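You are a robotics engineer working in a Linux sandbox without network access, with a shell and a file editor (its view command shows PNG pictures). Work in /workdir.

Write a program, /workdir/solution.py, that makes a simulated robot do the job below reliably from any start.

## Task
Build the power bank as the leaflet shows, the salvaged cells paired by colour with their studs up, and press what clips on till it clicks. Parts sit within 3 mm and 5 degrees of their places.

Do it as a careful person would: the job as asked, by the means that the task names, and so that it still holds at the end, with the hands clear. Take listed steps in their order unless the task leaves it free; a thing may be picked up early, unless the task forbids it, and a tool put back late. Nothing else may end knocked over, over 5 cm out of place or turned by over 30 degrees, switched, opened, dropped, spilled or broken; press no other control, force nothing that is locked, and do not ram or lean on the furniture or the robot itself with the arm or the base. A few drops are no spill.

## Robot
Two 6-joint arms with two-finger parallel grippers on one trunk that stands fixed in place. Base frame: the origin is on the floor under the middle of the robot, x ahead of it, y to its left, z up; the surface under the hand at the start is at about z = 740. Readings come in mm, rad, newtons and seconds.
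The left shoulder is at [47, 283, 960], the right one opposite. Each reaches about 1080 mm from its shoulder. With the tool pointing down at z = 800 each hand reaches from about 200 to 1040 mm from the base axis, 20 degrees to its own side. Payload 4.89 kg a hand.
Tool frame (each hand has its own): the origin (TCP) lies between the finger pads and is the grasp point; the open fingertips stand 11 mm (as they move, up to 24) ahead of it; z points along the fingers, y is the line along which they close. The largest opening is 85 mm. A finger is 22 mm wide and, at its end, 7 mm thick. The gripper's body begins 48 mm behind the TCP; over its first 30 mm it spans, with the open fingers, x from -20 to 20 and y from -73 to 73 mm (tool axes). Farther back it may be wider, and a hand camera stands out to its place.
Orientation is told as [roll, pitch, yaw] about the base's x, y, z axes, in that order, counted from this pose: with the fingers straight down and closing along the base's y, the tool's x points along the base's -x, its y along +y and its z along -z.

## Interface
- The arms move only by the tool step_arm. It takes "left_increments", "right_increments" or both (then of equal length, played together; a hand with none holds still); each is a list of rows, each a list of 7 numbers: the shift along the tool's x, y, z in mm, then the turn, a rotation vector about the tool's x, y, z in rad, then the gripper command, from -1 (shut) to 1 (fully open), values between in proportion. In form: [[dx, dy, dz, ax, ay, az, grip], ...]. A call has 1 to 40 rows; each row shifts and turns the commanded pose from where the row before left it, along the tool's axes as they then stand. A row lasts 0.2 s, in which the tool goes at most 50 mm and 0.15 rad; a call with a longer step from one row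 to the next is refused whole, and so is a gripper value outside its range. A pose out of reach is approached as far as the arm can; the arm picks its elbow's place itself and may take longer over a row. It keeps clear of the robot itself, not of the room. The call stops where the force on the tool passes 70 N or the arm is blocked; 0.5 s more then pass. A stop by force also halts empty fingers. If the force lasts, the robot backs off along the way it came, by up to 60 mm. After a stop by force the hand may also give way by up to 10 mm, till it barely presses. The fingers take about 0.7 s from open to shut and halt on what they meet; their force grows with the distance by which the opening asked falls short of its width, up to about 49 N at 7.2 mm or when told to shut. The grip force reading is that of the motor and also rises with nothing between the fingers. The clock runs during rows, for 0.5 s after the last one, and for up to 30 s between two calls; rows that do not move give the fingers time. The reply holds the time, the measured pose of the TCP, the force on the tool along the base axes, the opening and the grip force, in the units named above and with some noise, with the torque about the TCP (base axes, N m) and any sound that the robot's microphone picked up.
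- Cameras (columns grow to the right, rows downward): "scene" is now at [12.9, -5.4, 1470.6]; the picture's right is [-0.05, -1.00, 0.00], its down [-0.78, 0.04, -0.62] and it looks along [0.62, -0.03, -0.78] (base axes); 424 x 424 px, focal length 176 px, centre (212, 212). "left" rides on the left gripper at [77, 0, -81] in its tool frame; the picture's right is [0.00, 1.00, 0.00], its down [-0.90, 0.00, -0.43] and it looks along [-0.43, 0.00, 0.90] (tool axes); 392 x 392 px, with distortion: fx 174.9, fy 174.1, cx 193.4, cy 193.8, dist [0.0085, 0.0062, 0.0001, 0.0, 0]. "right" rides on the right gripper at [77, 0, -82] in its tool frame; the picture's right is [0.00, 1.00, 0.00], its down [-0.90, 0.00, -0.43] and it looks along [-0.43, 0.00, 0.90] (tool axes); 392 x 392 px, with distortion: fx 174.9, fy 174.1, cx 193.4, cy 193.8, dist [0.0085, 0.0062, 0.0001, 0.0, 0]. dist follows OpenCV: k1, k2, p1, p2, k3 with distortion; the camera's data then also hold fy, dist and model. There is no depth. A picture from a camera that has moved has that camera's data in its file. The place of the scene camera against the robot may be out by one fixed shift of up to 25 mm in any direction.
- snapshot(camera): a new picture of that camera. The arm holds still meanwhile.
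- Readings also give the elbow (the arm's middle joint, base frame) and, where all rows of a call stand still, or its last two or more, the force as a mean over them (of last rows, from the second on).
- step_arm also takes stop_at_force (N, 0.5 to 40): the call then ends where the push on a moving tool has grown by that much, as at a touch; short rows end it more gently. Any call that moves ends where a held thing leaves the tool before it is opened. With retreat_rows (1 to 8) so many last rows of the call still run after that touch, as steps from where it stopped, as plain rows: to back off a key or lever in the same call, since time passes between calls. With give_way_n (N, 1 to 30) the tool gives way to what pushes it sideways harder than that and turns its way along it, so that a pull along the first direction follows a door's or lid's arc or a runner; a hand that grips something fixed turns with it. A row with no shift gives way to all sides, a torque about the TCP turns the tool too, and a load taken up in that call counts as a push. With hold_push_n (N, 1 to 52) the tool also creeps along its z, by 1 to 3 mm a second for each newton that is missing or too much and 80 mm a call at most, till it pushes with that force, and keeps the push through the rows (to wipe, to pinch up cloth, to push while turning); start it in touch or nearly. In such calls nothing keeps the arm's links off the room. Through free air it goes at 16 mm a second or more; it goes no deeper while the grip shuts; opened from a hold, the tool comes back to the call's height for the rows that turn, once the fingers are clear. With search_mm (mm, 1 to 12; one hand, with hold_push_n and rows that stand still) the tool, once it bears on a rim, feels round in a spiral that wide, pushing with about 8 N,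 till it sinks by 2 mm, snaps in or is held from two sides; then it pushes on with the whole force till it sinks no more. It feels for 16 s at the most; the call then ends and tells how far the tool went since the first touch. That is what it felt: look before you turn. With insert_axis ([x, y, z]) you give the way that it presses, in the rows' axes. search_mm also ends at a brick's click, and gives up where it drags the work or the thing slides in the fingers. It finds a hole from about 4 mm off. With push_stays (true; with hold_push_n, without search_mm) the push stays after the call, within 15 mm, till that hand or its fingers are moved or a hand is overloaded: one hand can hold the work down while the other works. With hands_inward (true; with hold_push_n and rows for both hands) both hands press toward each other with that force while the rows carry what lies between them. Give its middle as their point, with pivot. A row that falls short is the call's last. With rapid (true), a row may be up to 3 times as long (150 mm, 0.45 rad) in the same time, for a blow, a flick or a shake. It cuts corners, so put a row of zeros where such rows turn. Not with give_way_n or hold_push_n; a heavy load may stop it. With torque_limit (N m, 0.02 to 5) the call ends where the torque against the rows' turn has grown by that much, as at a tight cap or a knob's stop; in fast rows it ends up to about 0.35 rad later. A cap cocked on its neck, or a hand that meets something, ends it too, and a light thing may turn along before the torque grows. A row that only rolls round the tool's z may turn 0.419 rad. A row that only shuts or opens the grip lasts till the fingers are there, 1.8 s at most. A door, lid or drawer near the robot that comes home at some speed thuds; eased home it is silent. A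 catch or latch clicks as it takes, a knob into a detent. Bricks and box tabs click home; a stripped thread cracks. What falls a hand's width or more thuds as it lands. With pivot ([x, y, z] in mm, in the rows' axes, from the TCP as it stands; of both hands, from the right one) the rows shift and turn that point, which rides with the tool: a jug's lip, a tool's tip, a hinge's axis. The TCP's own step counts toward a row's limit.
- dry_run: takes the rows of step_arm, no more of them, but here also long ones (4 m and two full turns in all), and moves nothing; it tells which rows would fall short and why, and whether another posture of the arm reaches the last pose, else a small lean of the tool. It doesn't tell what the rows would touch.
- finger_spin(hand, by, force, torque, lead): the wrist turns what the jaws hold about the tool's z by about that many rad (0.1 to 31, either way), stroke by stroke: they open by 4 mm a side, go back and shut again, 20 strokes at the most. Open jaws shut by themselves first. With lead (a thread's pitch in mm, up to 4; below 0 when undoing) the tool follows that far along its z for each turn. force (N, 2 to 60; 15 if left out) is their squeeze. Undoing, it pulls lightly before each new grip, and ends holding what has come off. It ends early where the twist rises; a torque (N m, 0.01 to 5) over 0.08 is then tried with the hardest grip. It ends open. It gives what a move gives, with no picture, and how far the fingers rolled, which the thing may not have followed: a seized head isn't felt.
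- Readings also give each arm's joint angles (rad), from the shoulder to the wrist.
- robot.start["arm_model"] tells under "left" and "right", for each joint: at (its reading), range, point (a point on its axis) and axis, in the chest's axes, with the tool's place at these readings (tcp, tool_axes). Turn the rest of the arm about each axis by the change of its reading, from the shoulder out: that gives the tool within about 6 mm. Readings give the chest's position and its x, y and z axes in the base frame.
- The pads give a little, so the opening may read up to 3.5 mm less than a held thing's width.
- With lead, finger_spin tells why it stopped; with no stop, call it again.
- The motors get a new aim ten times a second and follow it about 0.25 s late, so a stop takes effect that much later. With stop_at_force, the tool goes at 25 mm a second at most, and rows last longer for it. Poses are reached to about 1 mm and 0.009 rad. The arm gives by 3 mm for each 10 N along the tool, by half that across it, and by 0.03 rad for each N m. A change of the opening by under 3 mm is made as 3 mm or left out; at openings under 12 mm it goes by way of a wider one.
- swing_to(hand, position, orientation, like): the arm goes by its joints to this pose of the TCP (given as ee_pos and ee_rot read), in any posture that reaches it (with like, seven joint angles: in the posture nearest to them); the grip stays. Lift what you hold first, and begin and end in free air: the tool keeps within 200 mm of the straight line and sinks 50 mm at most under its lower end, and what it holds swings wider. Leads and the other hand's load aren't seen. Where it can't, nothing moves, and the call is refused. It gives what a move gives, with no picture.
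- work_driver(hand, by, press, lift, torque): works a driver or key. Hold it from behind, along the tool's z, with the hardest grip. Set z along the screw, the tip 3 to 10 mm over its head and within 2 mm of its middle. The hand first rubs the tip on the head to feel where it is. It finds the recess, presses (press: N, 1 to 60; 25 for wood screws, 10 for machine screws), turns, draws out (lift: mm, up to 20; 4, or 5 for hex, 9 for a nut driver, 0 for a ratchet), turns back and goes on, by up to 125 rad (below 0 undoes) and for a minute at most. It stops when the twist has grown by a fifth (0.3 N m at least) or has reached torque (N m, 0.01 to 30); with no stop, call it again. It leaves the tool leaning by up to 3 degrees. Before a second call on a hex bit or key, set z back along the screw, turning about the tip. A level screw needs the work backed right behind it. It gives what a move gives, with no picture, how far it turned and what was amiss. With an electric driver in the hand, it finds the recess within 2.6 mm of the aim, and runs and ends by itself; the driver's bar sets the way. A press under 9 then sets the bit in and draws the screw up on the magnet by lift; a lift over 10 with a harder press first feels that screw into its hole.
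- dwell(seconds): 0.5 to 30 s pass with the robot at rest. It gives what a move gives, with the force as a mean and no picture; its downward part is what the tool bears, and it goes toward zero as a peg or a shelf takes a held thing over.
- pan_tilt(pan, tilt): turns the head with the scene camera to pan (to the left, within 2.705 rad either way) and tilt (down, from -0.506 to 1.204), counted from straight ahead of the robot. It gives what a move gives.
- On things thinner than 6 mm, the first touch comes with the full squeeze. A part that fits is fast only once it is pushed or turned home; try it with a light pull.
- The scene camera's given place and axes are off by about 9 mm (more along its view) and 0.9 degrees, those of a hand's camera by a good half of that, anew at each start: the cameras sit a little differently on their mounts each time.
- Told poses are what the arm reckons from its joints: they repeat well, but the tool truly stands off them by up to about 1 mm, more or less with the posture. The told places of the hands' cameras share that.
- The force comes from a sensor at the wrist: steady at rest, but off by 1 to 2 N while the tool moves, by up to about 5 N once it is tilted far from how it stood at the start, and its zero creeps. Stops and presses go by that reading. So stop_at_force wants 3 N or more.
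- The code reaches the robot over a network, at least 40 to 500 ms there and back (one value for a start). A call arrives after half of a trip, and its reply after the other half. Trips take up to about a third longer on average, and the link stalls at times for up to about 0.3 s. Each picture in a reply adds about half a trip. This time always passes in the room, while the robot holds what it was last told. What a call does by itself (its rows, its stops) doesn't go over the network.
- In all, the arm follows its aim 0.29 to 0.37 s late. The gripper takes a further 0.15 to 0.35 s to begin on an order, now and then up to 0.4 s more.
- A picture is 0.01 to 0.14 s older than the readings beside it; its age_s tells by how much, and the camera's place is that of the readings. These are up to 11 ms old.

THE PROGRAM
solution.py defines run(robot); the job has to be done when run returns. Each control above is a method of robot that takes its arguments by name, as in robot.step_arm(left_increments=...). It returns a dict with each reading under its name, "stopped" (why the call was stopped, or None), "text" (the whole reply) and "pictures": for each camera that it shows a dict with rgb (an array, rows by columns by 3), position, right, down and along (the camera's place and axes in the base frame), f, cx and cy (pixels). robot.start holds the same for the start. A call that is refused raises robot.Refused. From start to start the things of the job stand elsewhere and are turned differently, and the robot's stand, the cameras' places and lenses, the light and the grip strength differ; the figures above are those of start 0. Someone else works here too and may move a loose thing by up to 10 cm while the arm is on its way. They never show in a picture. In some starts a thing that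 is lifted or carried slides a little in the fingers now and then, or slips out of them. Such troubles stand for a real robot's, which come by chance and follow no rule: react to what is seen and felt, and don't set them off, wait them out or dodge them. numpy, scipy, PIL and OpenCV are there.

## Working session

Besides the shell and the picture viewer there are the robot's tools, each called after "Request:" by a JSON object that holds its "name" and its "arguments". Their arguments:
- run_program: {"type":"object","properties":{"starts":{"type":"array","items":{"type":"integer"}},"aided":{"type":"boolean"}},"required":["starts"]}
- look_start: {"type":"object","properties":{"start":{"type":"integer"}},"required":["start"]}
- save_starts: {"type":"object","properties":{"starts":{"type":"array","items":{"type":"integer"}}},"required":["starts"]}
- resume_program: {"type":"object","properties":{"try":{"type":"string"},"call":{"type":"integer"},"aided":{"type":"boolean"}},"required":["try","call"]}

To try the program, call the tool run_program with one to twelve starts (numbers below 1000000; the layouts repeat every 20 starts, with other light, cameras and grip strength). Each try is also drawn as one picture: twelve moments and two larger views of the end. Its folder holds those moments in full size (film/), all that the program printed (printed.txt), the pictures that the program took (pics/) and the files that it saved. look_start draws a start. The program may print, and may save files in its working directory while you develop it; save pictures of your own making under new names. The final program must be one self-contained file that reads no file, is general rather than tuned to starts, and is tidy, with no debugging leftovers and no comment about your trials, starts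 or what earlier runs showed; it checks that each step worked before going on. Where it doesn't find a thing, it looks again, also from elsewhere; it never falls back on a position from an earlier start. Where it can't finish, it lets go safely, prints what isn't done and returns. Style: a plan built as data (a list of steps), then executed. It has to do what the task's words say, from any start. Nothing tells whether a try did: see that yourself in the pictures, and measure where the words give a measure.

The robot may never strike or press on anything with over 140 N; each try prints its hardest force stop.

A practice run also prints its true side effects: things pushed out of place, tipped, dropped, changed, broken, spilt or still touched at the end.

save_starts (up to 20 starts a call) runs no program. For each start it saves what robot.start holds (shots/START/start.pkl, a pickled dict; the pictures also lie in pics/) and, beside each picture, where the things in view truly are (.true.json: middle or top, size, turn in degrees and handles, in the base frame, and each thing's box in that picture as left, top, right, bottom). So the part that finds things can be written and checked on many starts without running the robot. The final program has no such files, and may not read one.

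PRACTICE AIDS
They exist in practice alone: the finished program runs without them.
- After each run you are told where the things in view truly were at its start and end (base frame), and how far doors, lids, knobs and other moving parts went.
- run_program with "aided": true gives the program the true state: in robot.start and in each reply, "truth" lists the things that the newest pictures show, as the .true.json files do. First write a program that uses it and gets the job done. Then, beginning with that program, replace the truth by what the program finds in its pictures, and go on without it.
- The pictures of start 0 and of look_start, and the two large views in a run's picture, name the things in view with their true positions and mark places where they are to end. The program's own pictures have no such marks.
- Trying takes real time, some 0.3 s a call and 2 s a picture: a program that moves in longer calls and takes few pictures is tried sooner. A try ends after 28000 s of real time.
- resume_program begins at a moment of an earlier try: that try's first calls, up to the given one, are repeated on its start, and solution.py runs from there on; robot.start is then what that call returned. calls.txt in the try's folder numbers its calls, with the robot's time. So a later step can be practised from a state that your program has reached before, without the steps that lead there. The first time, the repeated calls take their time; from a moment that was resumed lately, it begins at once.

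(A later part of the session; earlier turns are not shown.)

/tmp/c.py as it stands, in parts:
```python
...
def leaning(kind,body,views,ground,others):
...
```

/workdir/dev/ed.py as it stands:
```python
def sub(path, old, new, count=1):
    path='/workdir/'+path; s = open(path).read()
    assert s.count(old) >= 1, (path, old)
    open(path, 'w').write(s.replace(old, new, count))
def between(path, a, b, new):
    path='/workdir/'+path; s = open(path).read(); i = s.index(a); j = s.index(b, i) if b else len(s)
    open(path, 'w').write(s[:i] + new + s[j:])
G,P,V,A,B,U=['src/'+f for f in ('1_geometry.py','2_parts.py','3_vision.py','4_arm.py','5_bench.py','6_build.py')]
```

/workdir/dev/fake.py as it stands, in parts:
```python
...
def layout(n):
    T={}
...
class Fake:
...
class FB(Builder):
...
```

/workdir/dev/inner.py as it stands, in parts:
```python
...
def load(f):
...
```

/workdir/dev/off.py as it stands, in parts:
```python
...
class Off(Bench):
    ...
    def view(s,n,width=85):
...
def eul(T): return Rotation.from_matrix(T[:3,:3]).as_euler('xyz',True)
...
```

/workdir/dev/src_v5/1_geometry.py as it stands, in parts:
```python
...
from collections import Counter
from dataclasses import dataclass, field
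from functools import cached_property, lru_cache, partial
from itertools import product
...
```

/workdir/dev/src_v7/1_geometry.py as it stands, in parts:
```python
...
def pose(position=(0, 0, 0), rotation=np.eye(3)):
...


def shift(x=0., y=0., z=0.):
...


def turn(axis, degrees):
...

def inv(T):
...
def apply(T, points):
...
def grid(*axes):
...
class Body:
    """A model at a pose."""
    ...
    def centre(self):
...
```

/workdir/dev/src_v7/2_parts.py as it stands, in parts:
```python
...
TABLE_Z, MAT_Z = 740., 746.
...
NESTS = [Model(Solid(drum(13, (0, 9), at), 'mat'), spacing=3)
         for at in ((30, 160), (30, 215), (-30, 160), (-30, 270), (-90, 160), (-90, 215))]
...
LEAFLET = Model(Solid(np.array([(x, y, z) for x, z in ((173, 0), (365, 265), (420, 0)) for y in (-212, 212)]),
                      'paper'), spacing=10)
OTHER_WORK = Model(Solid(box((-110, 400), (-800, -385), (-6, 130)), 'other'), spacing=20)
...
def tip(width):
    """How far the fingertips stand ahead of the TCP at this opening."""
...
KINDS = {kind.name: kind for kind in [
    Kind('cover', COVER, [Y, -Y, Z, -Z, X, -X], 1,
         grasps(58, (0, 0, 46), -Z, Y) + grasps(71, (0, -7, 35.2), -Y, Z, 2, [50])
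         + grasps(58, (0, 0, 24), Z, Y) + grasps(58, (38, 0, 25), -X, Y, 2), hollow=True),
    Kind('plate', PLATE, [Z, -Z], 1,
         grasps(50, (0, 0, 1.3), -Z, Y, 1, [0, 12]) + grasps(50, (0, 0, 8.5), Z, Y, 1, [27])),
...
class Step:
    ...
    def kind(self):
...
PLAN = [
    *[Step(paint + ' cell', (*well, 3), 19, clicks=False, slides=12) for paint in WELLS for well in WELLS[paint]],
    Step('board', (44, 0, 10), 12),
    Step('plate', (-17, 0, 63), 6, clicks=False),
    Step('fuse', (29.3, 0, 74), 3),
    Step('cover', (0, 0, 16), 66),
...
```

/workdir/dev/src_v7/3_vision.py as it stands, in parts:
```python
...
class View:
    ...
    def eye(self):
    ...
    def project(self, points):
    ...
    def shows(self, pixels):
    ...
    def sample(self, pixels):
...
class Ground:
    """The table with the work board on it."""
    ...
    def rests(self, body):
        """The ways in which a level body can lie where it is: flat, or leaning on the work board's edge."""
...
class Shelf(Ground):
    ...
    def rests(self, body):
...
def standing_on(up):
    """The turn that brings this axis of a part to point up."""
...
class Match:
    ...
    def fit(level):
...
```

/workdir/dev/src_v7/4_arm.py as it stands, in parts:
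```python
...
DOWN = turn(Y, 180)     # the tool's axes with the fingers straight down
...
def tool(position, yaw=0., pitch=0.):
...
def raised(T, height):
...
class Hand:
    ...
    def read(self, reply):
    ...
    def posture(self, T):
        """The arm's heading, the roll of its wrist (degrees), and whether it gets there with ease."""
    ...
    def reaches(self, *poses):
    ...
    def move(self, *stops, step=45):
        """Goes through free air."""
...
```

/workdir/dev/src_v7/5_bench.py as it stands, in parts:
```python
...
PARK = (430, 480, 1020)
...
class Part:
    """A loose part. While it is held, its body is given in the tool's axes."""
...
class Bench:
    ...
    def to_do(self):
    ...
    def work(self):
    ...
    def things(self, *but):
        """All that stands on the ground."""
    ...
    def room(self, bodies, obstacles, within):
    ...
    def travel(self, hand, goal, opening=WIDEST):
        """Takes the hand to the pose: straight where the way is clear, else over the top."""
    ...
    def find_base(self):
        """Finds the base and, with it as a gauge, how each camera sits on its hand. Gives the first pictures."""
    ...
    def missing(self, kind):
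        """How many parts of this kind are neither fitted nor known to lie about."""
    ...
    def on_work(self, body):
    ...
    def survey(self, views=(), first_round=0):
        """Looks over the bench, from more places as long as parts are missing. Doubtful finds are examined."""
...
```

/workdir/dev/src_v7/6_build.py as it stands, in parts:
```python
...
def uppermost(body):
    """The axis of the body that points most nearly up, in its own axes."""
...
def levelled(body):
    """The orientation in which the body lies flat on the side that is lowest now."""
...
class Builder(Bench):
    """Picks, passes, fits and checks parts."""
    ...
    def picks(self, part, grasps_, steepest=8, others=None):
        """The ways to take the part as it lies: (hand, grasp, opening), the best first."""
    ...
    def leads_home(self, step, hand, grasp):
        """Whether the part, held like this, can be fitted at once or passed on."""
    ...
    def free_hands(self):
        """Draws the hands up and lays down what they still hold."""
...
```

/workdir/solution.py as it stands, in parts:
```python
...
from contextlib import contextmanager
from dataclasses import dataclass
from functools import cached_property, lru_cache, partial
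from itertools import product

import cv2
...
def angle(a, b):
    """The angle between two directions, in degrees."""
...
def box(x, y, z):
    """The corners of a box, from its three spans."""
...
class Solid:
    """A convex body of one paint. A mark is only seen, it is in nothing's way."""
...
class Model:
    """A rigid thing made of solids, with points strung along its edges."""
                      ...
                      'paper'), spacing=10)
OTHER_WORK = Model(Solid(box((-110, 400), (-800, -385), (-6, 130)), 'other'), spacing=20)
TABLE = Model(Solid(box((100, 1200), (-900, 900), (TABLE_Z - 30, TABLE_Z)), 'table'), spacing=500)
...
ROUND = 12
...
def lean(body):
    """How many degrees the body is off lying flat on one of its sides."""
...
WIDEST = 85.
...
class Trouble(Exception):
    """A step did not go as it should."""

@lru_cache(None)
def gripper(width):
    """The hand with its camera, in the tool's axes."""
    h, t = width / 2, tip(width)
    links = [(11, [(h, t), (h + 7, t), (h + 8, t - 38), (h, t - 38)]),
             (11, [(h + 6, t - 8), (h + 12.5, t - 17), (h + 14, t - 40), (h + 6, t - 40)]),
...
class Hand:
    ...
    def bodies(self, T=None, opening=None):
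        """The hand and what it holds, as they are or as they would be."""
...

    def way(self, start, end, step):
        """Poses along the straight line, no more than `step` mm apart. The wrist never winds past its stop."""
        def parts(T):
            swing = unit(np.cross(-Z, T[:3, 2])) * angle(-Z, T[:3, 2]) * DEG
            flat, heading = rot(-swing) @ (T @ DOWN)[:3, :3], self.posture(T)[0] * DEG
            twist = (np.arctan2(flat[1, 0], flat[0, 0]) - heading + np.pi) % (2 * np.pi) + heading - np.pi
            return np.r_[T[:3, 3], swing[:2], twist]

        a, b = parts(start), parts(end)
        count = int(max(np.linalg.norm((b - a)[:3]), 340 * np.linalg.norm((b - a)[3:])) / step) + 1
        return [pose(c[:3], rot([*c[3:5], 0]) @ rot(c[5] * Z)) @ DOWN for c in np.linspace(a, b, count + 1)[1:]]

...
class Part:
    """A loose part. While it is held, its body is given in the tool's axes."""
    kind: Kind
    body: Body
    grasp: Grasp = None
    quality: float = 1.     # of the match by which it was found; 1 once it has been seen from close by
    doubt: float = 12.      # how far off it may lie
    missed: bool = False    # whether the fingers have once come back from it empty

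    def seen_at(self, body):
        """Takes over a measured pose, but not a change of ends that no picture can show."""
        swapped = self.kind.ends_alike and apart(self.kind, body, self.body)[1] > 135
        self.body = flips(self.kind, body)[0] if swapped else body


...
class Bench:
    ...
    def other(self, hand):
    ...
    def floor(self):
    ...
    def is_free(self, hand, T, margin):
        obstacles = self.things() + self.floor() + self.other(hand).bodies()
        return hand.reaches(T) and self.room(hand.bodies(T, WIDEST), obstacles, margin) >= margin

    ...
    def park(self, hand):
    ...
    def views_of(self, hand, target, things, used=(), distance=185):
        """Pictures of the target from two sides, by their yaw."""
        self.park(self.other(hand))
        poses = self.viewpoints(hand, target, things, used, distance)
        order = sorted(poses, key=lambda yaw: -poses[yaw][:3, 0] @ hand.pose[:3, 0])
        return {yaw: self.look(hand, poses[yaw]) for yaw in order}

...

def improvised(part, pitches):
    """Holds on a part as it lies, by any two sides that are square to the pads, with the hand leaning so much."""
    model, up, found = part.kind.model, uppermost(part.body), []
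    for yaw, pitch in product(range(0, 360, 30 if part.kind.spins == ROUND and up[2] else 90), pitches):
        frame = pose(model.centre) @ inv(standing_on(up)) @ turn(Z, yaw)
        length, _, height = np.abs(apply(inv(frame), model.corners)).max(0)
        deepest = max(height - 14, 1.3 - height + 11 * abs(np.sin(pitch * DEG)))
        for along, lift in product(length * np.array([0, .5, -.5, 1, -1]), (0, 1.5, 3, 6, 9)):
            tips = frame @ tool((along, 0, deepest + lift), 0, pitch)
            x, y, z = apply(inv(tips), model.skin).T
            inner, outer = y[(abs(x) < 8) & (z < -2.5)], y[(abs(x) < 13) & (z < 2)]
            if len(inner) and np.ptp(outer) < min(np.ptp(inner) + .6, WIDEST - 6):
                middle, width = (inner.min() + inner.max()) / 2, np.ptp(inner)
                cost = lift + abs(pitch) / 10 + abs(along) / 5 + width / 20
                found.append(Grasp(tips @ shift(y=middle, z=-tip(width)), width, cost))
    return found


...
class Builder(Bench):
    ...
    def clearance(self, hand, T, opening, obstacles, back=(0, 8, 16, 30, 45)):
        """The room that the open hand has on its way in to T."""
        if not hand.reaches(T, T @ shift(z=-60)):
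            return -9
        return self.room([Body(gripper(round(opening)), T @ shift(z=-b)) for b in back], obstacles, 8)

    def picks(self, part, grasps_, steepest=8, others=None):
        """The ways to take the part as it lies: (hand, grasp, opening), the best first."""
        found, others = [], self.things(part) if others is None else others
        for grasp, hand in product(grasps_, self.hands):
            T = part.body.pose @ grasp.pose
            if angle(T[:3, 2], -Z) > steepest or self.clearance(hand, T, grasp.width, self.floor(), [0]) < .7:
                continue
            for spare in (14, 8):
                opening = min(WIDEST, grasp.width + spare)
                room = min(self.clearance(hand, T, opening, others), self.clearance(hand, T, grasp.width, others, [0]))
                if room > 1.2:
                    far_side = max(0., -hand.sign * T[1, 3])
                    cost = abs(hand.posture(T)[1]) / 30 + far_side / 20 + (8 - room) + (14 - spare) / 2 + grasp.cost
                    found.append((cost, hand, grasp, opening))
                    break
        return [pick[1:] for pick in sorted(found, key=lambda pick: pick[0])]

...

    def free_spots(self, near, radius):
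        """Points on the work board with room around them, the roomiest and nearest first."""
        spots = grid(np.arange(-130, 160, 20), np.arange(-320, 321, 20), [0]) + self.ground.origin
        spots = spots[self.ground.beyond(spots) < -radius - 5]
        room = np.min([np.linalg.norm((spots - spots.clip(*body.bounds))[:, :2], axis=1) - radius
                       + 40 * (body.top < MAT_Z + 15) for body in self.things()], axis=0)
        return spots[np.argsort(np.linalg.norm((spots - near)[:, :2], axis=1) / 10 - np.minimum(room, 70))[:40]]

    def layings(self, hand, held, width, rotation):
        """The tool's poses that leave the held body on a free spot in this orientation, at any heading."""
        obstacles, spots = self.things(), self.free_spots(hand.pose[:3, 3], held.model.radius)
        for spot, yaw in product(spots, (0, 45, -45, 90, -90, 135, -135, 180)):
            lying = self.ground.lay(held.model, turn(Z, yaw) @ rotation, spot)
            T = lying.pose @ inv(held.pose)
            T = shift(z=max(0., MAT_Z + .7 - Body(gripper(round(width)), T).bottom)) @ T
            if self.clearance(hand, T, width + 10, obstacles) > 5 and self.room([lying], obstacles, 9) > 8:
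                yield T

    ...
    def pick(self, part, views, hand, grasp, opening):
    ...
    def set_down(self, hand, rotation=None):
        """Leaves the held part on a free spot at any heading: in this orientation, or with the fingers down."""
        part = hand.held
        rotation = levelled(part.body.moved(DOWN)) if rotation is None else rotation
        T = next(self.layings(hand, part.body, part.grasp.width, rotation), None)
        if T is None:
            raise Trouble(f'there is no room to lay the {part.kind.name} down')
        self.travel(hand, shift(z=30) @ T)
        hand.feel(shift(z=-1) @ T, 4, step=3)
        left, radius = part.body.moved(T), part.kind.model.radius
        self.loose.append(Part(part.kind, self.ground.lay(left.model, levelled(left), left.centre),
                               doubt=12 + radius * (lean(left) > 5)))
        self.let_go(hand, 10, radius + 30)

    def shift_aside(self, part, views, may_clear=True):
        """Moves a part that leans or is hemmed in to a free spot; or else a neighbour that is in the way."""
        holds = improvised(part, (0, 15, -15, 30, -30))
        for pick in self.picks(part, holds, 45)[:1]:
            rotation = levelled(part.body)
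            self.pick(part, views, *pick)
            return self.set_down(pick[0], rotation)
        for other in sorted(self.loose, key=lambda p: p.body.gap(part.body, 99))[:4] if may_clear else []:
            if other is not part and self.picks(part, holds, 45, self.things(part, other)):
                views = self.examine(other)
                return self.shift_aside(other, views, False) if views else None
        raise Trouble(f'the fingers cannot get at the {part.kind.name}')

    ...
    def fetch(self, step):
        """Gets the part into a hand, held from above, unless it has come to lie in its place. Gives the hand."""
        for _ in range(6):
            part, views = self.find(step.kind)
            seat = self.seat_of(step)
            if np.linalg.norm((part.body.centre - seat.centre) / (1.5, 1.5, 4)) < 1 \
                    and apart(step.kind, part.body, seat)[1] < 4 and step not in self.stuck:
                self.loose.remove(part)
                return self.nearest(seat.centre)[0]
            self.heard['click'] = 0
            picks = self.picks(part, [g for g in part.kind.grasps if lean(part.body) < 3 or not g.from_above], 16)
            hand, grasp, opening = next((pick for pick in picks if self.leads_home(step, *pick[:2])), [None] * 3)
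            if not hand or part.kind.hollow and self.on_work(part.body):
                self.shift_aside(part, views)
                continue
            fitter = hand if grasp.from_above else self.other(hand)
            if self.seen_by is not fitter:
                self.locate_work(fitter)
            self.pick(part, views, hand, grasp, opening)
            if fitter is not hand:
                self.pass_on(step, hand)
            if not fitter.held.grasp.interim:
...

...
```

View /workdir/runs/041_start2802/film.png

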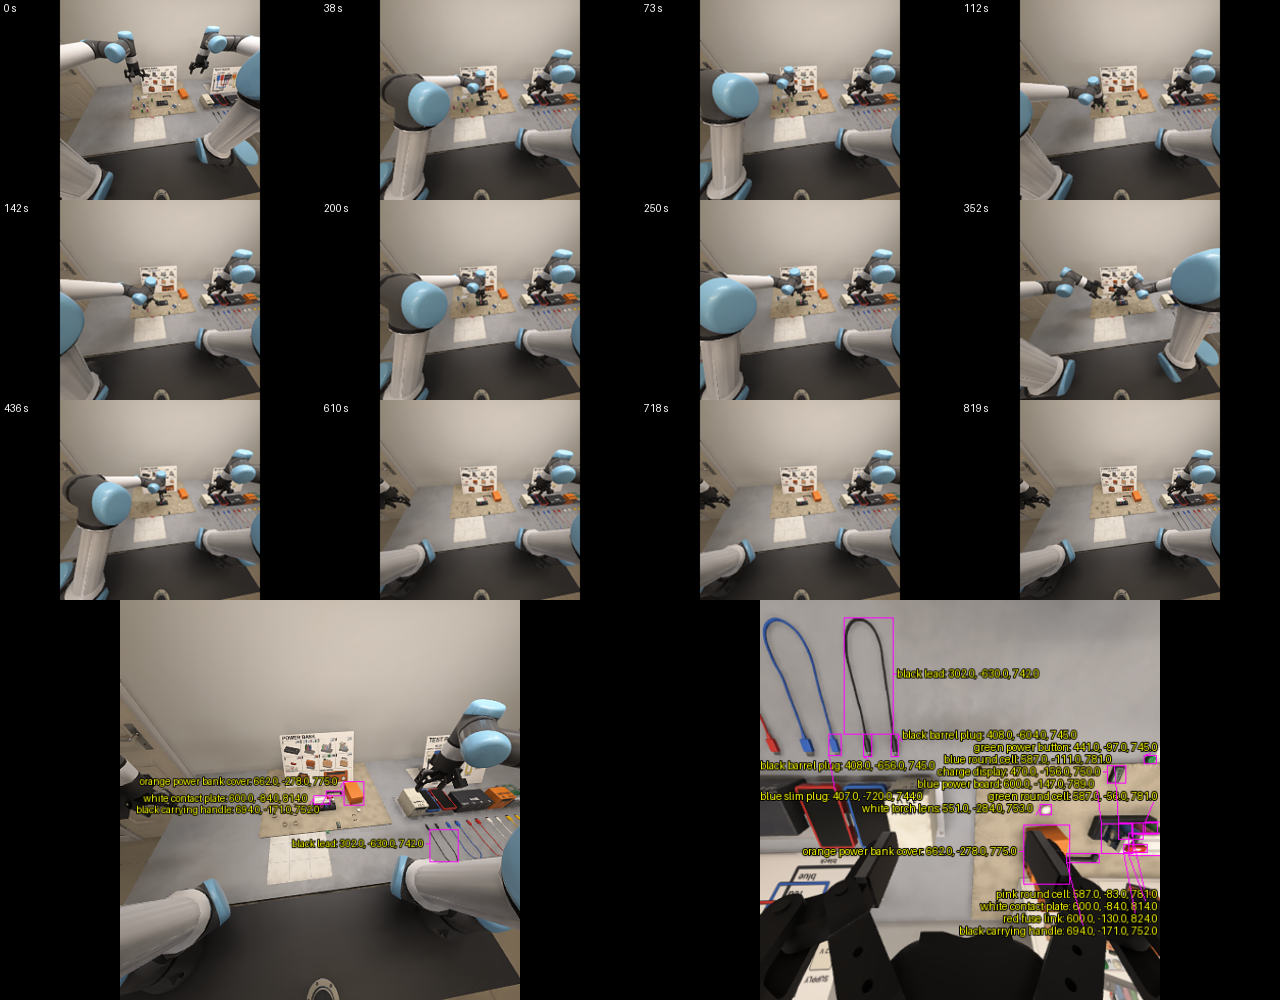

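```bash
cd /workdir && cat fk; cat dev/fake.py; cat > dev/c2.py <<'E'
exec(open('/workdir/dev/off.py').read())
S0=pickle.load(open('/workdir/shots/2/start.pkl','rb'))
class R: start=S0
B=Builder(R); B.base=shift(600,-100,MAT_Z)@turn(Z,-90); B.ground=Ground(np.array([599.,-100,MAT_Z])); B.done=list(PLAN[:9])
B.fixed=[Body(m,pose(B.ground.origin)) for m in (*NESTS,LEAFLET,OTHER_WORK)]
def lay(k,x,y,yaw,up): return Part(KINDS[k],B.ground.lay(KINDS[k].model,turn(Z,yaw)@standing_on(up),np.array([x,y,0.])))
B.loose=[lay('cover',662,-278,6,Y),lay('display',470,-156,179,Z),lay('button',441,-97,0,Z),lay('lens',551,-284,0,Z),lay('handle',694,-171,88,Y)]
for h in B.hands: h.pose=tool(np.array(PARK)*(1,h.sign,1))
part=B.loose[0]; step=B.to_do[0]
for h,g,o in B.picks(part,part.kind.grasps,16):
    T=part.body.pose@g.pose
    above=T@shift(z=-max(30,tip(o)+15-apply(inv(g.pose),part.kind.model.corners)[:,2].min()))
    h.move=lambda *s,**k: None
    try: B.travel(h,above,o); r='ok'
    except Trouble as t: r=t
    print(h.side,T[:3,3],eul(T@DOWN),o,'home',B.leads_home(step,h,g),r,'| reach',[bool(h.reaches(raised(above,z))) for z in (0,890,940,990)],np.round(h.posture(T)[:2]))
E
python3 dev/c2.py
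```

```text
#!/bin/bash
cd /workdir; (python3 dev/fake.py 0 2 4 6 8 10 12 14 16 18 > v/f0.txt 2>&1 & python3 dev/fake.py 1 3 5 7 9 11 13 15 17 19 > v/f1.txt 2>&1; wait); sort -n v/f0.txt v/f1.txt | cut -c1-260
"""Kinematics-only run of the planner on the saved layouts."""
exec(open('/workdir/dev/tl.py').read())
import json, traceback
def layout(n):
    T={}
    for f in glob.glob('/workdir/shots/%d/pics/*.true.json'%n):
        for t in json.load(open(f))['things']: T[t['name'],tuple(t['centre'])]=t
    for t in EXTRA.get(n,[]): T[t[0],t[1]]=dict(name=t[0],centre=list(t[1]),yaw=t[2],tilt=0,foot_top_z=[746,760])
    return [b for b in map(true_body,T.values()) if b]
EXTRA={6:[('power bank base',(649,50,757),-90)],12:[('power bank base',(649,100,757),-90)],15:[('red fuse link',(520,30,750),20)]}
class Fake:
    class Refused(Exception): pass
    def __init__(s,n):
        s.start=pickle.load(open('/workdir/shots/%d/start.pkl'%n,'rb')); s.T={h:toolpose(s.start,h) for h in('left','right')}; s.w=dict(left=85.,right=85.); s.calls=s.rows=s.pics=0; s.grip={}
    def step_arm(s,**k):
        side='left' if 'left_increments' in k else 'right'; s.calls+=1
        for r in k[side+'_increments']:
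            assert np.linalg.norm(r[:3])<=50 and np.linalg.norm(r[3:6])<=.15, r
            s.T[side]=s.T[side]@pose(r[:3],rot(r[3:6])); s.rows+=1; s.w[side]=max(42.5*(r[6]+1),s.grip.get(side,0))
        return {side+'_ee_pos':s.T[side][:3,3],side+'_ee_rot':Rotation.from_matrix((s.T[side]@DOWN)[:3,:3]).as_euler('xyz'),side+'_gripper_width':s.w[side],'stopped':None,'text':'snap',side+'_force':np.zeros(3)}
def fit_edges(body,*a,**k): return body
def outline_shown(*a): return .9
def rate(body,*a,**k): return Match(body,100,.9,.9,.9,1)
def recognise(kind,views,spot,*a,**k):
    p=min((p for p in B.loose if p.kind is kind),key=lambda p:np.linalg.norm(p.body.centre-spot)); return [Match(p.body,100,.9,.9)]
EV=[]
class V:
    def colours(s,*a): return np.ones((3,3))
class FB(Builder):
    def snapshot(s,hand,*a,**k): s.robot.pics+=1; return V()
    def balance(s,v): pass
    def measure_tint(s,v): pass
    def candidates(s,kind,views,area):
        if kind is BASE_KIND: return [Match(b,1,.9,.9) for b in s.truth if b.kind is kind]
        return [Match(b,1,.9,.9) for b in s.truth if b.kind is kind]
    def take_stock(s,views,r):
        if not hasattr(s,'stocked'):
            s.stocked=1
            for b in s.truth:
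                if b.kind is BASE_KIND: continue
                k=b.kind
                if not b.flat or b.t['tilt'] not in (0,89,90):
                    b=min(s.ground.rests(b),key=lambda w:abs(w.centre[2]-b.centre[2])+abs(lean(w)-min(b.t['tilt'],abs(90-b.t['tilt'])))/3)
                s.loose.append(Part(k,b))
    def close_on(s,hand,part,grasp,*a):
        s.robot.grip[hand.side]=grasp.width; super().close_on(hand,part,grasp,*a)
    def let_go(s,hand,*a):
        s.robot.grip[hand.side]=0; super().let_go(hand,*a)
    def push_home(s,step,hand,*a):
        try: super().push_home(step,hand,*a)
        except Trouble as t:
            if 'go down' not in str(t): raise
    def views_of(s,*a,**k):
        v=super().views_of(*a,**k)
        if len(v)<2: EV.append('%dview@%d'%(len(v),len(s.done)))
        return v
for _n in('shift_aside','pass_on'):
    if hasattr(Builder,_n):
        def _f(s,part,*a,_n=_n,**k): (_n=='shift_aside' or 'odd' in sys.argv[0]) and EV.append(_n+':'+part.kind.name); return getattr(Builder,_n)(s,part,*a,**k)
        setattr(FB,_n,_f)
def play(n,prep=None):
    global B
    B=FB(Fake(n)); B.truth=layout(n); EV.clear(); t0=time.time()
    try:
        B.survey(B.find_base())
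        if prep: prep(B)
        for step in PLAN[len(B.done):]:
            try: B.fit(step)
            except Trouble as t:
                EV.append('FAIL %s: %s'%(step.name,t))
                if os.environ.get('TB'): traceback.print_exc()
                for h in B.hands:
                    if h.held: h.held=None; B.robot.grip={}; h.move(shift(z=100)@h.pose)
                B.loose=[p for p in B.loose if p.kind is not step.kind]; B.done.append(step)
        for h in B.hands: B.park(h)
    except Trouble as t:
        EV.append('FATAL %s'%t)
        if os.environ.get('TB'): traceback.print_exc()
    print(n,len(B.truth),'calls',B.robot.calls,'rows',B.robot.rows,'pics',B.robot.pics,'%.0fs'%(time.time()-t0),' | '.join(EV),flush=True)
if __name__=='__main__' and sys.argv[0].endswith('fake.py'):
    for n in sys.argv[1:]: play(int(n))
right [ 711.7 -272.8  783.8] [-0. -0.  6.] 85.0 home False ok | reach [True, True, True, True] [1. 5.]
right [ 612.3 -283.2  783.8] [-0. -0.  6.] 85.0 home False ok | reach [True, True, True, True] [0. 6.]
left [ 612.3 -283.2  783.8] [-0. -0.  6.] 85.0 home True the left hand finds no clear way | reach [True, False, False, False] [-43.  49.]
left [ 612.3 -283.2  783.8] [   0.   -0. -174.] 85.0 home False the left hand finds no clear way | reach [True, False, False, False] [ -43. -131.]
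```

```bash
cd /workdir && cat > dev/fz.py <<'E'
"""Kinematics-only fuzz: every part is displaced (mode m: <=100 mm; mode d: also any yaw and rest) before its step."""
exec(open('/workdir/dev/fake.py').read())
def displace(B,step,rng,mode):
    part=min((p for p in B.loose if p.kind is step.kind),key=lambda p:np.linalg.norm(p.body.centre-B.work.centre))
    for _ in range(200):
        a=rng.uniform(0,2*np.pi); d=rng.uniform(50,100)*np.array([np.cos(a),np.sin(a),0]); R=levelled(part.body)
        spot=part.body.centre+d
        if mode=='d':
            R=turn(Z,rng.uniform(0,360))@standing_on(step.kind.rests[rng.integers(len(step.kind.rests))])
            if rng.random()<.6: spot=B.work.centre+rng.normal(0,90,3)
        ways=B.ground.rests(B.ground.lay(part.kind.model,R,spot)); b=ways[-1]
        if B.room([b],B.things(part),9)>(2 if mode=='d' else 8) and not B.on_work(b): part.body=b; return b
def fuzz(n,seed,mode):
    global B
    B=FB(Fake(n)); B.truth=layout(n); rng=np.random.default_rng(100*seed+n); t0=time.time(); out=[]; cases=0
    B.survey(B.find_base())
    for step in PLAN:
        if B.missing(step.kind)>0 and not any(p.kind is step.kind for p in B.loose): B.done.append(step); continue
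        b=displace(B,step,rng,mode) if step.name[-4:]!='cell' or rng.random()<.5 else None; msgs=[]; cases+=b is not None
        for k in range(5):
            try:
                if msgs: B.seen_by=None; B.free_hands()
                B.fit(step); break
            except Trouble as t: msgs.append(str(t))
        else:
            for h in B.hands:
                h.held=None; B.robot.grip={}; h.move(shift(z=60)@h.pose,tool(np.array(PARK)*(1,h.sign,1)))
            B.loose=[p for p in B.loose if p.kind is not step.kind or step.name[-4:]=='cell']; B.done.append(step)
        if msgs: out.append('%s %s @%s up%s yaw%.0f: %s'%('DEAD' if len(msgs)==5 else 'retry%d'%len(msgs),step.name,b and b.centre.round(),b and uppermost(b),eul(b.pose)[2] if b else 0,sorted(set(msgs))))
    print(n,seed,mode,'cases',cases,'%.0fs'%(time.time()-t0),flush=True)
    for o in out: print('   ',n,seed,o,flush=True)
def eul(T): return Rotation.from_matrix(T[:3,:3]).as_euler('xyz',True)
mode,seed=sys.argv[1],int(sys.argv[2])
for n in sys.argv[3:]:
    try: fuzz(int(n),seed,mode)
    except Exception: print(n,'EXC',traceback.format_exc()[-500:])
E
cat > fz <<'E'
#!/bin/bash
# ./fz mode seed
cd /workdir; export OMP_NUM_THREADS=1 OPENBLAS_NUM_THREADS=1; (python3 dev/fz.py $1 $2 0 2 4 6 8 10 12 14 16 18 > v/z0.txt 2>&1 & python3 dev/fz.py $1 $2 1 3 5 7 9 11 13 15 17 19 > v/z1.txt 2>&1; wait); cat v/z0.txt v/z1.txt > v/z_$1$2.txt
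grep -h cases v/z_$1$2.txt | awk '{c+=$5}END{print c" cases"}'; grep -hv cases v/z_$1$2.txt | cut -c1-230
E
chmod +x fz; time ./fz m 1
```

```text
216 cases
    11 1 DEAD cover @[ 752. -322.  775.] up[0. 1. 0.] yaw-178: ['the fingers cannot get at the cover']
real	1m25.793s
user	2m25.805s
sys	0m0.560s
```

```bash
cd /workdir && ./fz m 2; ./fz m 3; ./fz d 1
```

```text
215 cases
    15 2 DEAD cover @[ 669. -373.  775.] up[0. 1. 0.] yaw179: ['the fingers cannot get at the cover']
    17 2 DEAD cover @[ 883. -259.  775.] up[0. 1. 0.] yaw27: ['the right hand finds no clear way']
209 cases
    2 3 DEAD cover @[ 690. -311.  775.] up[0. 1. 0.] yaw8: ['the cover does not lie so that it can be taken']
    11 3 DEAD cover @[ 784. -316.  775.] up[0. 1. 0.] yaw-178: ['the right hand finds no clear way']
    15 3 DEAD cover @[ 672. -377.  775.] up[0. 1. 0.] yaw179: ['the fingers cannot get at the cover']
218 cases
    15 1 DEAD handle @[ 598. -388.  757.] up[0. 0. 1.] yaw178: ['the fingers cannot get at the handle']
```

```bash
cd /workdir && python3 - <<'E'
import json,glob,pickle,numpy as np
seen={}
for n in range(20):
    T={}
    for f in glob.glob('shots/%d/pics/*.true.json'%n):
        for t in json.load(open(f))['things']: T[t['name'],tuple(t['centre'])]=t
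    b=[t for t in T.values() if 'work board' in t['name']]
    if not b: continue
    o=np.array(b[0]['centre'])-(110,0,1)
    for t in T.values():
        c=np.array(t['centre'])-o
        if c[1]<-370 and 'lead' not in t['name'] and 'plug' not in t['name']: seen.setdefault((t['name'],tuple(c.round())),[]).append((n,t))
for k,v in sorted(seen.items(),key=lambda kv:-kv[0][1][1])[:14]: print(k[0],np.array(k[1]),len(v),{a:b for a,b in v[0][1].items() if a not in('name','centre','box')})
E
python3 mont.py /tmp/m.png 3 1.3 r runs/041_start2802/pics/46[02]_right.png $(ls runs/041_start2802/pics/*right.png | sed -n '2,3p') $(ls runs/041_start3716/pics/*right.png | sed -n '2,3p'); ls runs/041_start2802/pics/*right.png | sed -n '2,3p'
```

```text
runs/041_start2802/pics/010_right.png
runs/041_start2802/pics/012_right.png
```

View /tmp/m.png

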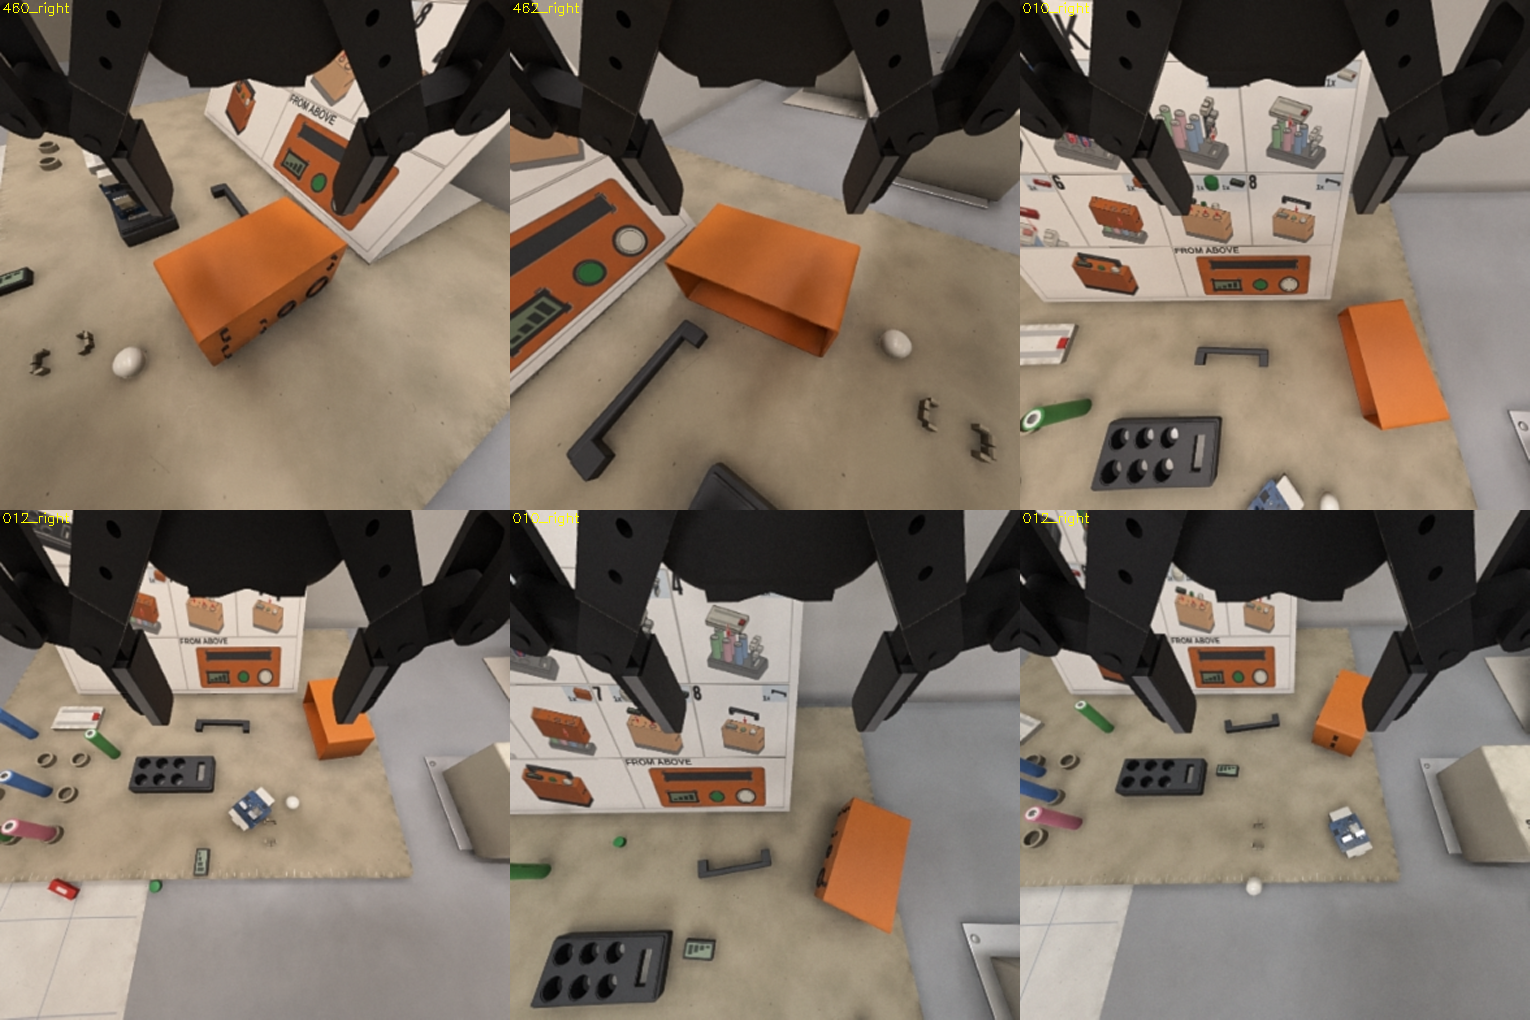

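```bash
cd /workdir && cat > dev/c3.py <<'E'
exec(open('/workdir/dev/off.py').read())
O=Off('041_start2802',(599,-100)); o=O.ground.origin; print(o)
best=[]
for n in O.fs:
    if 'right' not in O.fs[n]: continue
    v=O.view(n); p=v.project(np.array([o+(-60,-440,30),o+(150,-440,30)]))
    if v.shows(p).any(): best.append((n,v.eye.round(),p.round().tolist()))
for b in best[:40]: print(b)
def rect(n,z):
    v=O.view(n); xs=np.arange(400,-200,-1.); ys=np.arange(-280,-620,-1.)
    P=grid(xs,ys,[z])+o; im=v.sample(v.project(P).reshape(len(xs),len(ys),2)).clip(0,255).astype(np.uint8)[...,::-1].copy()
    im[~v.shows(v.project(P)).reshape(len(xs),len(ys))]=0
    for x in range(-150,400,50): cv2.line(im,(0,400-x),(12,400-x),(0,255,255)); cv2.putText(im,str(x),(14,404-x),0,.35,(0,255,255))
    for y in range(-300,-620,-50): cv2.line(im,(-280-y,0),(-280-y,600),(0,200,255),1); cv2.putText(im,str(y),(-278-y,12),0,.35,(0,255,255))
    cv2.putText(im,'%d z%d'%(n,z),(200,590),0,.5,(0,255,0)); return im
if len(sys.argv)>1: cv2.imwrite('/tmp/m.png',np.hstack([rect(*map(int,a.split(','))) for a in sys.argv[1:]]))
E
python3 dev/c3.py 12,-6 10,-6 | head -30
```

```text
[ 600.3 -100.7  746. ]
(422, array([ 607., -188.,  931.]), [[51.0, 267.0], [168.0, 293.0]])
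(358, array([ 636., -273.,  934.]), [[32.0, 232.0], [174.0, 270.0]])
(441, array([ 607., -188.,  933.]), [[51.0, 267.0], [168.0, 294.0]])
(12, array([ 451., -233., 1086.]), [[21.0, 165.0], [61.0, 253.0]])
(334, array([544.,  -5., 952.]), [[81.0, 302.0], [162.0, 317.0]])
(462, array([ 608., -189.,  933.]), [[50.0, 266.0], [168.0, 293.0]])
(407, array([543.,  -4., 958.]), [[82.0, 301.0], [162.0, 315.0]])
(469, array([ 606., -187.,  933.]), [[51.0, 268.0], [168.0, 294.0]])
(231, array([ 461., -310.,  856.]), [[94.0, 371.0], [243.0, 422.0]])
(483, array([542.,  -5., 957.]), [[83.0, 300.0], [163.0, 315.0]])
(228, array([ 456., -272.,  913.]), [[155.0, 279.0], [256.0, 305.0]])
(356, array([542.,  -4., 957.]), [[81.0, 300.0], [161.0, 315.0]])
(371, array([ 719., -356.,  894.]), [[342.0, 313.0], [549.0, 84.0]])
(412, array([ 607., -188.,  933.]), [[52.0, 266.0], [168.0, 293.0]])
(464, array([542.,  -5., 958.]), [[82.0, 301.0], [163.0, 315.0]])
(375, array([ 637., -273.,  933.]), [[30.0, 232.0], [173.0, 271.0]])
(456, array([543.,  -4., 958.]), [[82.0, 300.0], [163.0, 315.0]])
(437, array([543.,  -5., 957.]), [[82.0, 300.0], [163.0, 315.0]])
(405, array([ 607., -186.,  935.]), [[52.0, 266.0], [168.0, 292.0]])
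(314, array([387., 107., 905.]), [[125.0, 347.0], [191.0, 354.0]])
(475, array([543.,  -5., 957.]), [[83.0, 300.0], [163.0, 315.0]])
(450, array([ 607., -188.,  934.]), [[51.0, 266.0], [167.0, 293.0]])
(418, array([542.,  -5., 957.]), [[82.0, 300.0], [162.0, 315.0]])
(481, array([ 608., -189.,  933.]), [[51.0, 266.0], [168.0, 292.0]])
(381, array([ 600., -312.,  933.]), [[-62.0, 144.0], [115.0, 256.0]])
(394, array([ 634., -337., 1074.]), [[57.0, 136.0], [145.0, 223.0]])
(428, array([542.,  -5., 957.]), [[81.0, 300.0], [162.0, 314.0]])
(431, array([ 608., -188.,  932.]), [[51.0, 266.0], [168.0, 293.0]])
(396, array([ 435., -336., 1076.]), [[142.0, 220.0], [200.0, 277.0]])
```

```bash
cd /workdir && python3 dev/c3.py 12,-6 394,-6 396,-6 375,-6 >/dev/null; python3 mont.py /tmp/m2.png 3 1.3 r runs/041_start2802/pics/{394,396,375}_right.png; python3 -c "
import cv2,numpy as np
a=cv2.imread('/tmp/m.png');b=cv2.imread('/tmp/m2.png');w=max(a.shape[1],b.shape[1])
cv2.imwrite('/tmp/m.png',np.vstack([np.pad(i,((0,0),(0,w-i.shape[1]),(0,0))) for i in (a,b)]))"
```

```text
(no output)
```

View /tmp/m.png

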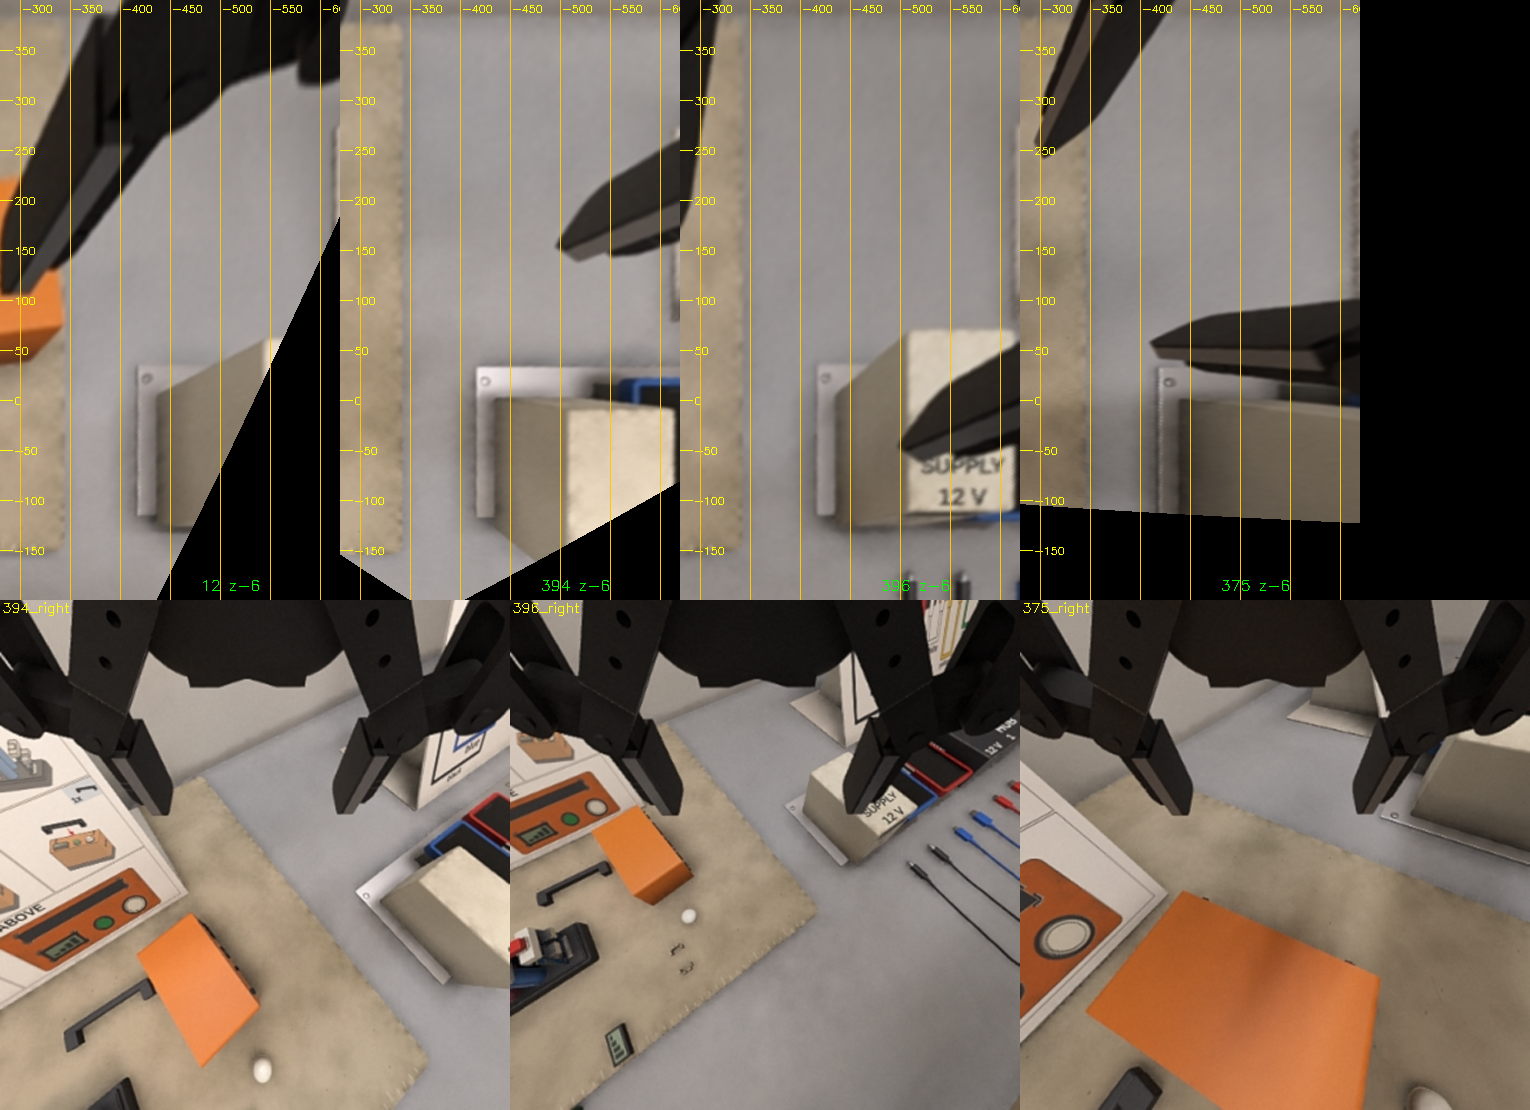

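```bash
cd /workdir && python3 - <<'E'
exec(open('dev/ed.py').read())
sub(P,"OTHER_WORK = Model(Solid(box((-110, 400), (-800, -385), (-6, 130)), 'other'), spacing=20)",
"""OTHER_WORK = Model(*[Solid(box(x, (-900, y), (-6, z)), 'other')
                     for x, y, z in (((-120, 40), -410, 0), ((-135, 10), -427, 100), ((70, 400), -600, 300))],
                   spacing=20)""")
sub(A,'''    def way(self, start, end, step):''','''    def gets_to(self, T):
        """Whether the arm reaches the pose, and the air above it from which it has to come."""
        return self.reaches(T, raised(T, 940))

    def way(self, start, end, step):''')
sub(B,"return hand.reaches(T) and self.room(hand.bodies(T, WIDEST)","return hand.gets_to(T) and self.room(hand.bodies(T, WIDEST)")
sub(U,"        if not hand.reaches(T, T @ shift(z=-60)):\n            return -9","        if not (hand.reaches(T) and hand.gets_to(T @ shift(z=-60))):\n            return -9")
sub(G,"from dataclasses import dataclass\n","from dataclasses import dataclass, field\n")
sub(G,"from itertools import product\n","from itertools import islice, product\n")
sub(B,"""once come back from it empty
""","""once come back from it empty
    tried: Counter = field(default_factory=Counter)     # how often each hand has reached for it with each grasp
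""")
between(U,"def improvised(","    for yaw, pitch in",'''@lru_cache(None)
def improvised(kind, *up):
    """Holds on a part that lies with this axis up: by any two sides that are square to the pads, the hand leaning."""
    model, up, found = kind.model, np.array(up), []
''')
sub(U,"if part.kind.spins == ROUND and up[2] else 90), pitches):","if kind.spins == ROUND and up[2] else 90), (0, 15, -15, 30, -30)):")
sub(U,"improvised(part, (0, 15, -15, 30, -30))","improvised(part.kind, *uppermost(part.body))")
sub(U,"""            if angle(T[:3, 2], -Z) > steepest or self.clearance(hand, T, grasp.width, self.floor(), [0]) < .7:
""","""            if part.tried[hand, grasp] > 1 or angle(T[:3, 2], -Z) > steepest \\
                    or self.clearance(hand, T, grasp.width, self.floor(), [0]) < .7:
""")
sub(U,'''    def free_spots(''','''    def onward(self, part):
        """The best of the ways to take the part that lead home, if there is one."""
        step = next(step for step in self.to_do if step.kind is part.kind)
        picks = self.picks(part, [g for g in part.kind.grasps if lean(part.body) < 3 or not g.from_above], 16)
        return next((pick for pick in picks if self.leads_home(step, *pick[:2])), None)

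    def free_spots(''')
sub(U,'''        """The tool's poses that leave the held body on a free spot in this orientation, at any heading."""''',
'''        """The ways to leave the held body on a free spot in this orientation, at any heading: (tool's pose, body)."""''')
sub(U,"                yield T\n","                yield T, lying\n")
sub(U,'''        T = next(self.layings(hand, part.body, part.grasp.width, rotation), None)
        if T is None:
            raise Trouble(f'there is no room to lay the {part.kind.name} down')
''','''        ways = list(islice(self.layings(hand, part.body, part.grasp.width, rotation), 16))
        if not ways:
            raise Trouble(f'there is no room to lay the {part.kind.name} down')
        T = next((T for T, lying in ways if self.onward(Part(part.kind, lying))), ways[0][0])
''')
sub(U,'''        self.park(self.other(hand))
        T, ground = part.body.pose @ grasp.pose''','''        part.tried[hand, grasp] += 1
        self.park(self.other(hand))
        T, ground = part.body.pose @ grasp.pose''')
sub(U,'''            picks = self.picks(part, [g for g in part.kind.grasps if lean(part.body) < 3 or not g.from_above], 16)
            hand, grasp, opening = next((pick for pick in picks if self.leads_home(step, *pick[:2])), [None] * 3)
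''','''            hand, grasp, opening = self.onward(part) or [None] * 3
''')
E
awk 'length>120{print FILENAME": "FNR}' src/*.py; ./fk; ./fz m 2; ./fz m 3; ./fz m 1
```

```text
0 15 calls 262 rows 2271 pics 114 4s 
1 15 calls 292 rows 2425 pics 123 11s shift_aside:fuse | shift_aside:display | shift_aside:lens
2 15 calls 292 rows 2426 pics 123 9s shift_aside:board | shift_aside:fuse | shift_aside:button
3 15 calls 266 rows 2220 pics 113 5s shift_aside:plate
4 15 calls 272 rows 2347 pics 117 4s shift_aside:fuse
5 15 calls 274 rows 2334 pics 117 5s shift_aside:board
6 15 calls 262 rows 2240 pics 114 4s 
7 15 calls 271 rows 2331 pics 116 5s shift_aside:board
8 15 calls 253 rows 2085 pics 108 3s 
9 15 calls 269 rows 2268 pics 115 4s shift_aside:fuse
10 15 calls 287 rows 2557 pics 122 5s shift_aside:fuse
11 15 calls 278 rows 2374 pics 121 5s shift_aside:board
12 15 calls 261 rows 2285 pics 113 3s 
13 15 calls 268 rows 2296 pics 118 3s 
14 15 calls 262 rows 2268 pics 114 4s 
15 15 calls 262 rows 2210 pics 114 3s 
16 15 calls 266 rows 2229 pics 113 4s shift_aside:lens
17 15 calls 256 rows 2195 pics 110 3s 
18 15 calls 256 rows 2178 pics 110 3s 
19 15 calls 282 rows 2368 pics 120 9s shift_aside:board | shift_aside:display
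215 cases
    9 2 retry2 board @[ 494. -365.  753.] up[1. 0. 0.] yaw-90: ['the right hand finds no clear way']
209 cases
216 cases
```

```bash
cd /workdir && for a in "d 1" "d 2" "d 3" "m 4"; do ./fz $a; done
```

```text
218 cases
210 cases
/workdir/dev/fz.py:35: UserWarning: Gimbal lock detected. Setting third angle to zero since it is not possible to uniquely determine all angles.
  try: fuzz(int(n),seed,mode)
    2 2 DEAD lens @[642. -71. 756.] up[1. 0. 0.] yaw0: ['the fingers cannot get at the lens']
Still running in the background as job /tmp/bash_jobs.1000/810782a6d5d8 (pid 17279).
```

```bash
cd /workdir && for a in "d 4" "m 5" "m 6" "m 7" "m 8"; do ./fz $a; done
```

```text
314 cases
222 cases
228 cases
    8 6 retry1 plate @[405. 367. 746.] up[0. 0. 1.] yaw66: ['the right hand finds no clear way']
228 cases
225 cases
```

```bash
cd /workdir && cat /tmp/bash_jobs.1000/810782a6d5d8/stdout | grep -v "Gimbal\|try: fuzz"; sed -i 's/v\/z0.txt/v\/z0_$1$2.txt/g; s/v\/z1.txt/v\/z1_$1$2.txt/g; s/python3 dev/python3 -W ignore dev/g' fz; echo "those two jobs shared scratch files; rerun of the overlapping seeds:"; timeout 560 ./fz d 3
```

```text
218 cases
210 cases
    2 2 DEAD lens @[642. -71. 756.] up[1. 0. 0.] yaw0: ['the fingers cannot get at the lens']
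 cases
259 cases
those two jobs shared scratch files; rerun of the overlapping seeds:
206 cases
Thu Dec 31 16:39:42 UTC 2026
```

```bash
cd /workdir && timeout 280 ./fz d 4; timeout 200 ./fz m 4
```

```text
224 cases
    3 4 DEAD lens @[643.  38. 753.] up[0. 0. 1.] yaw41: ['the left hand finds no clear way', 'the right hand finds no clear way']
224 cases
```

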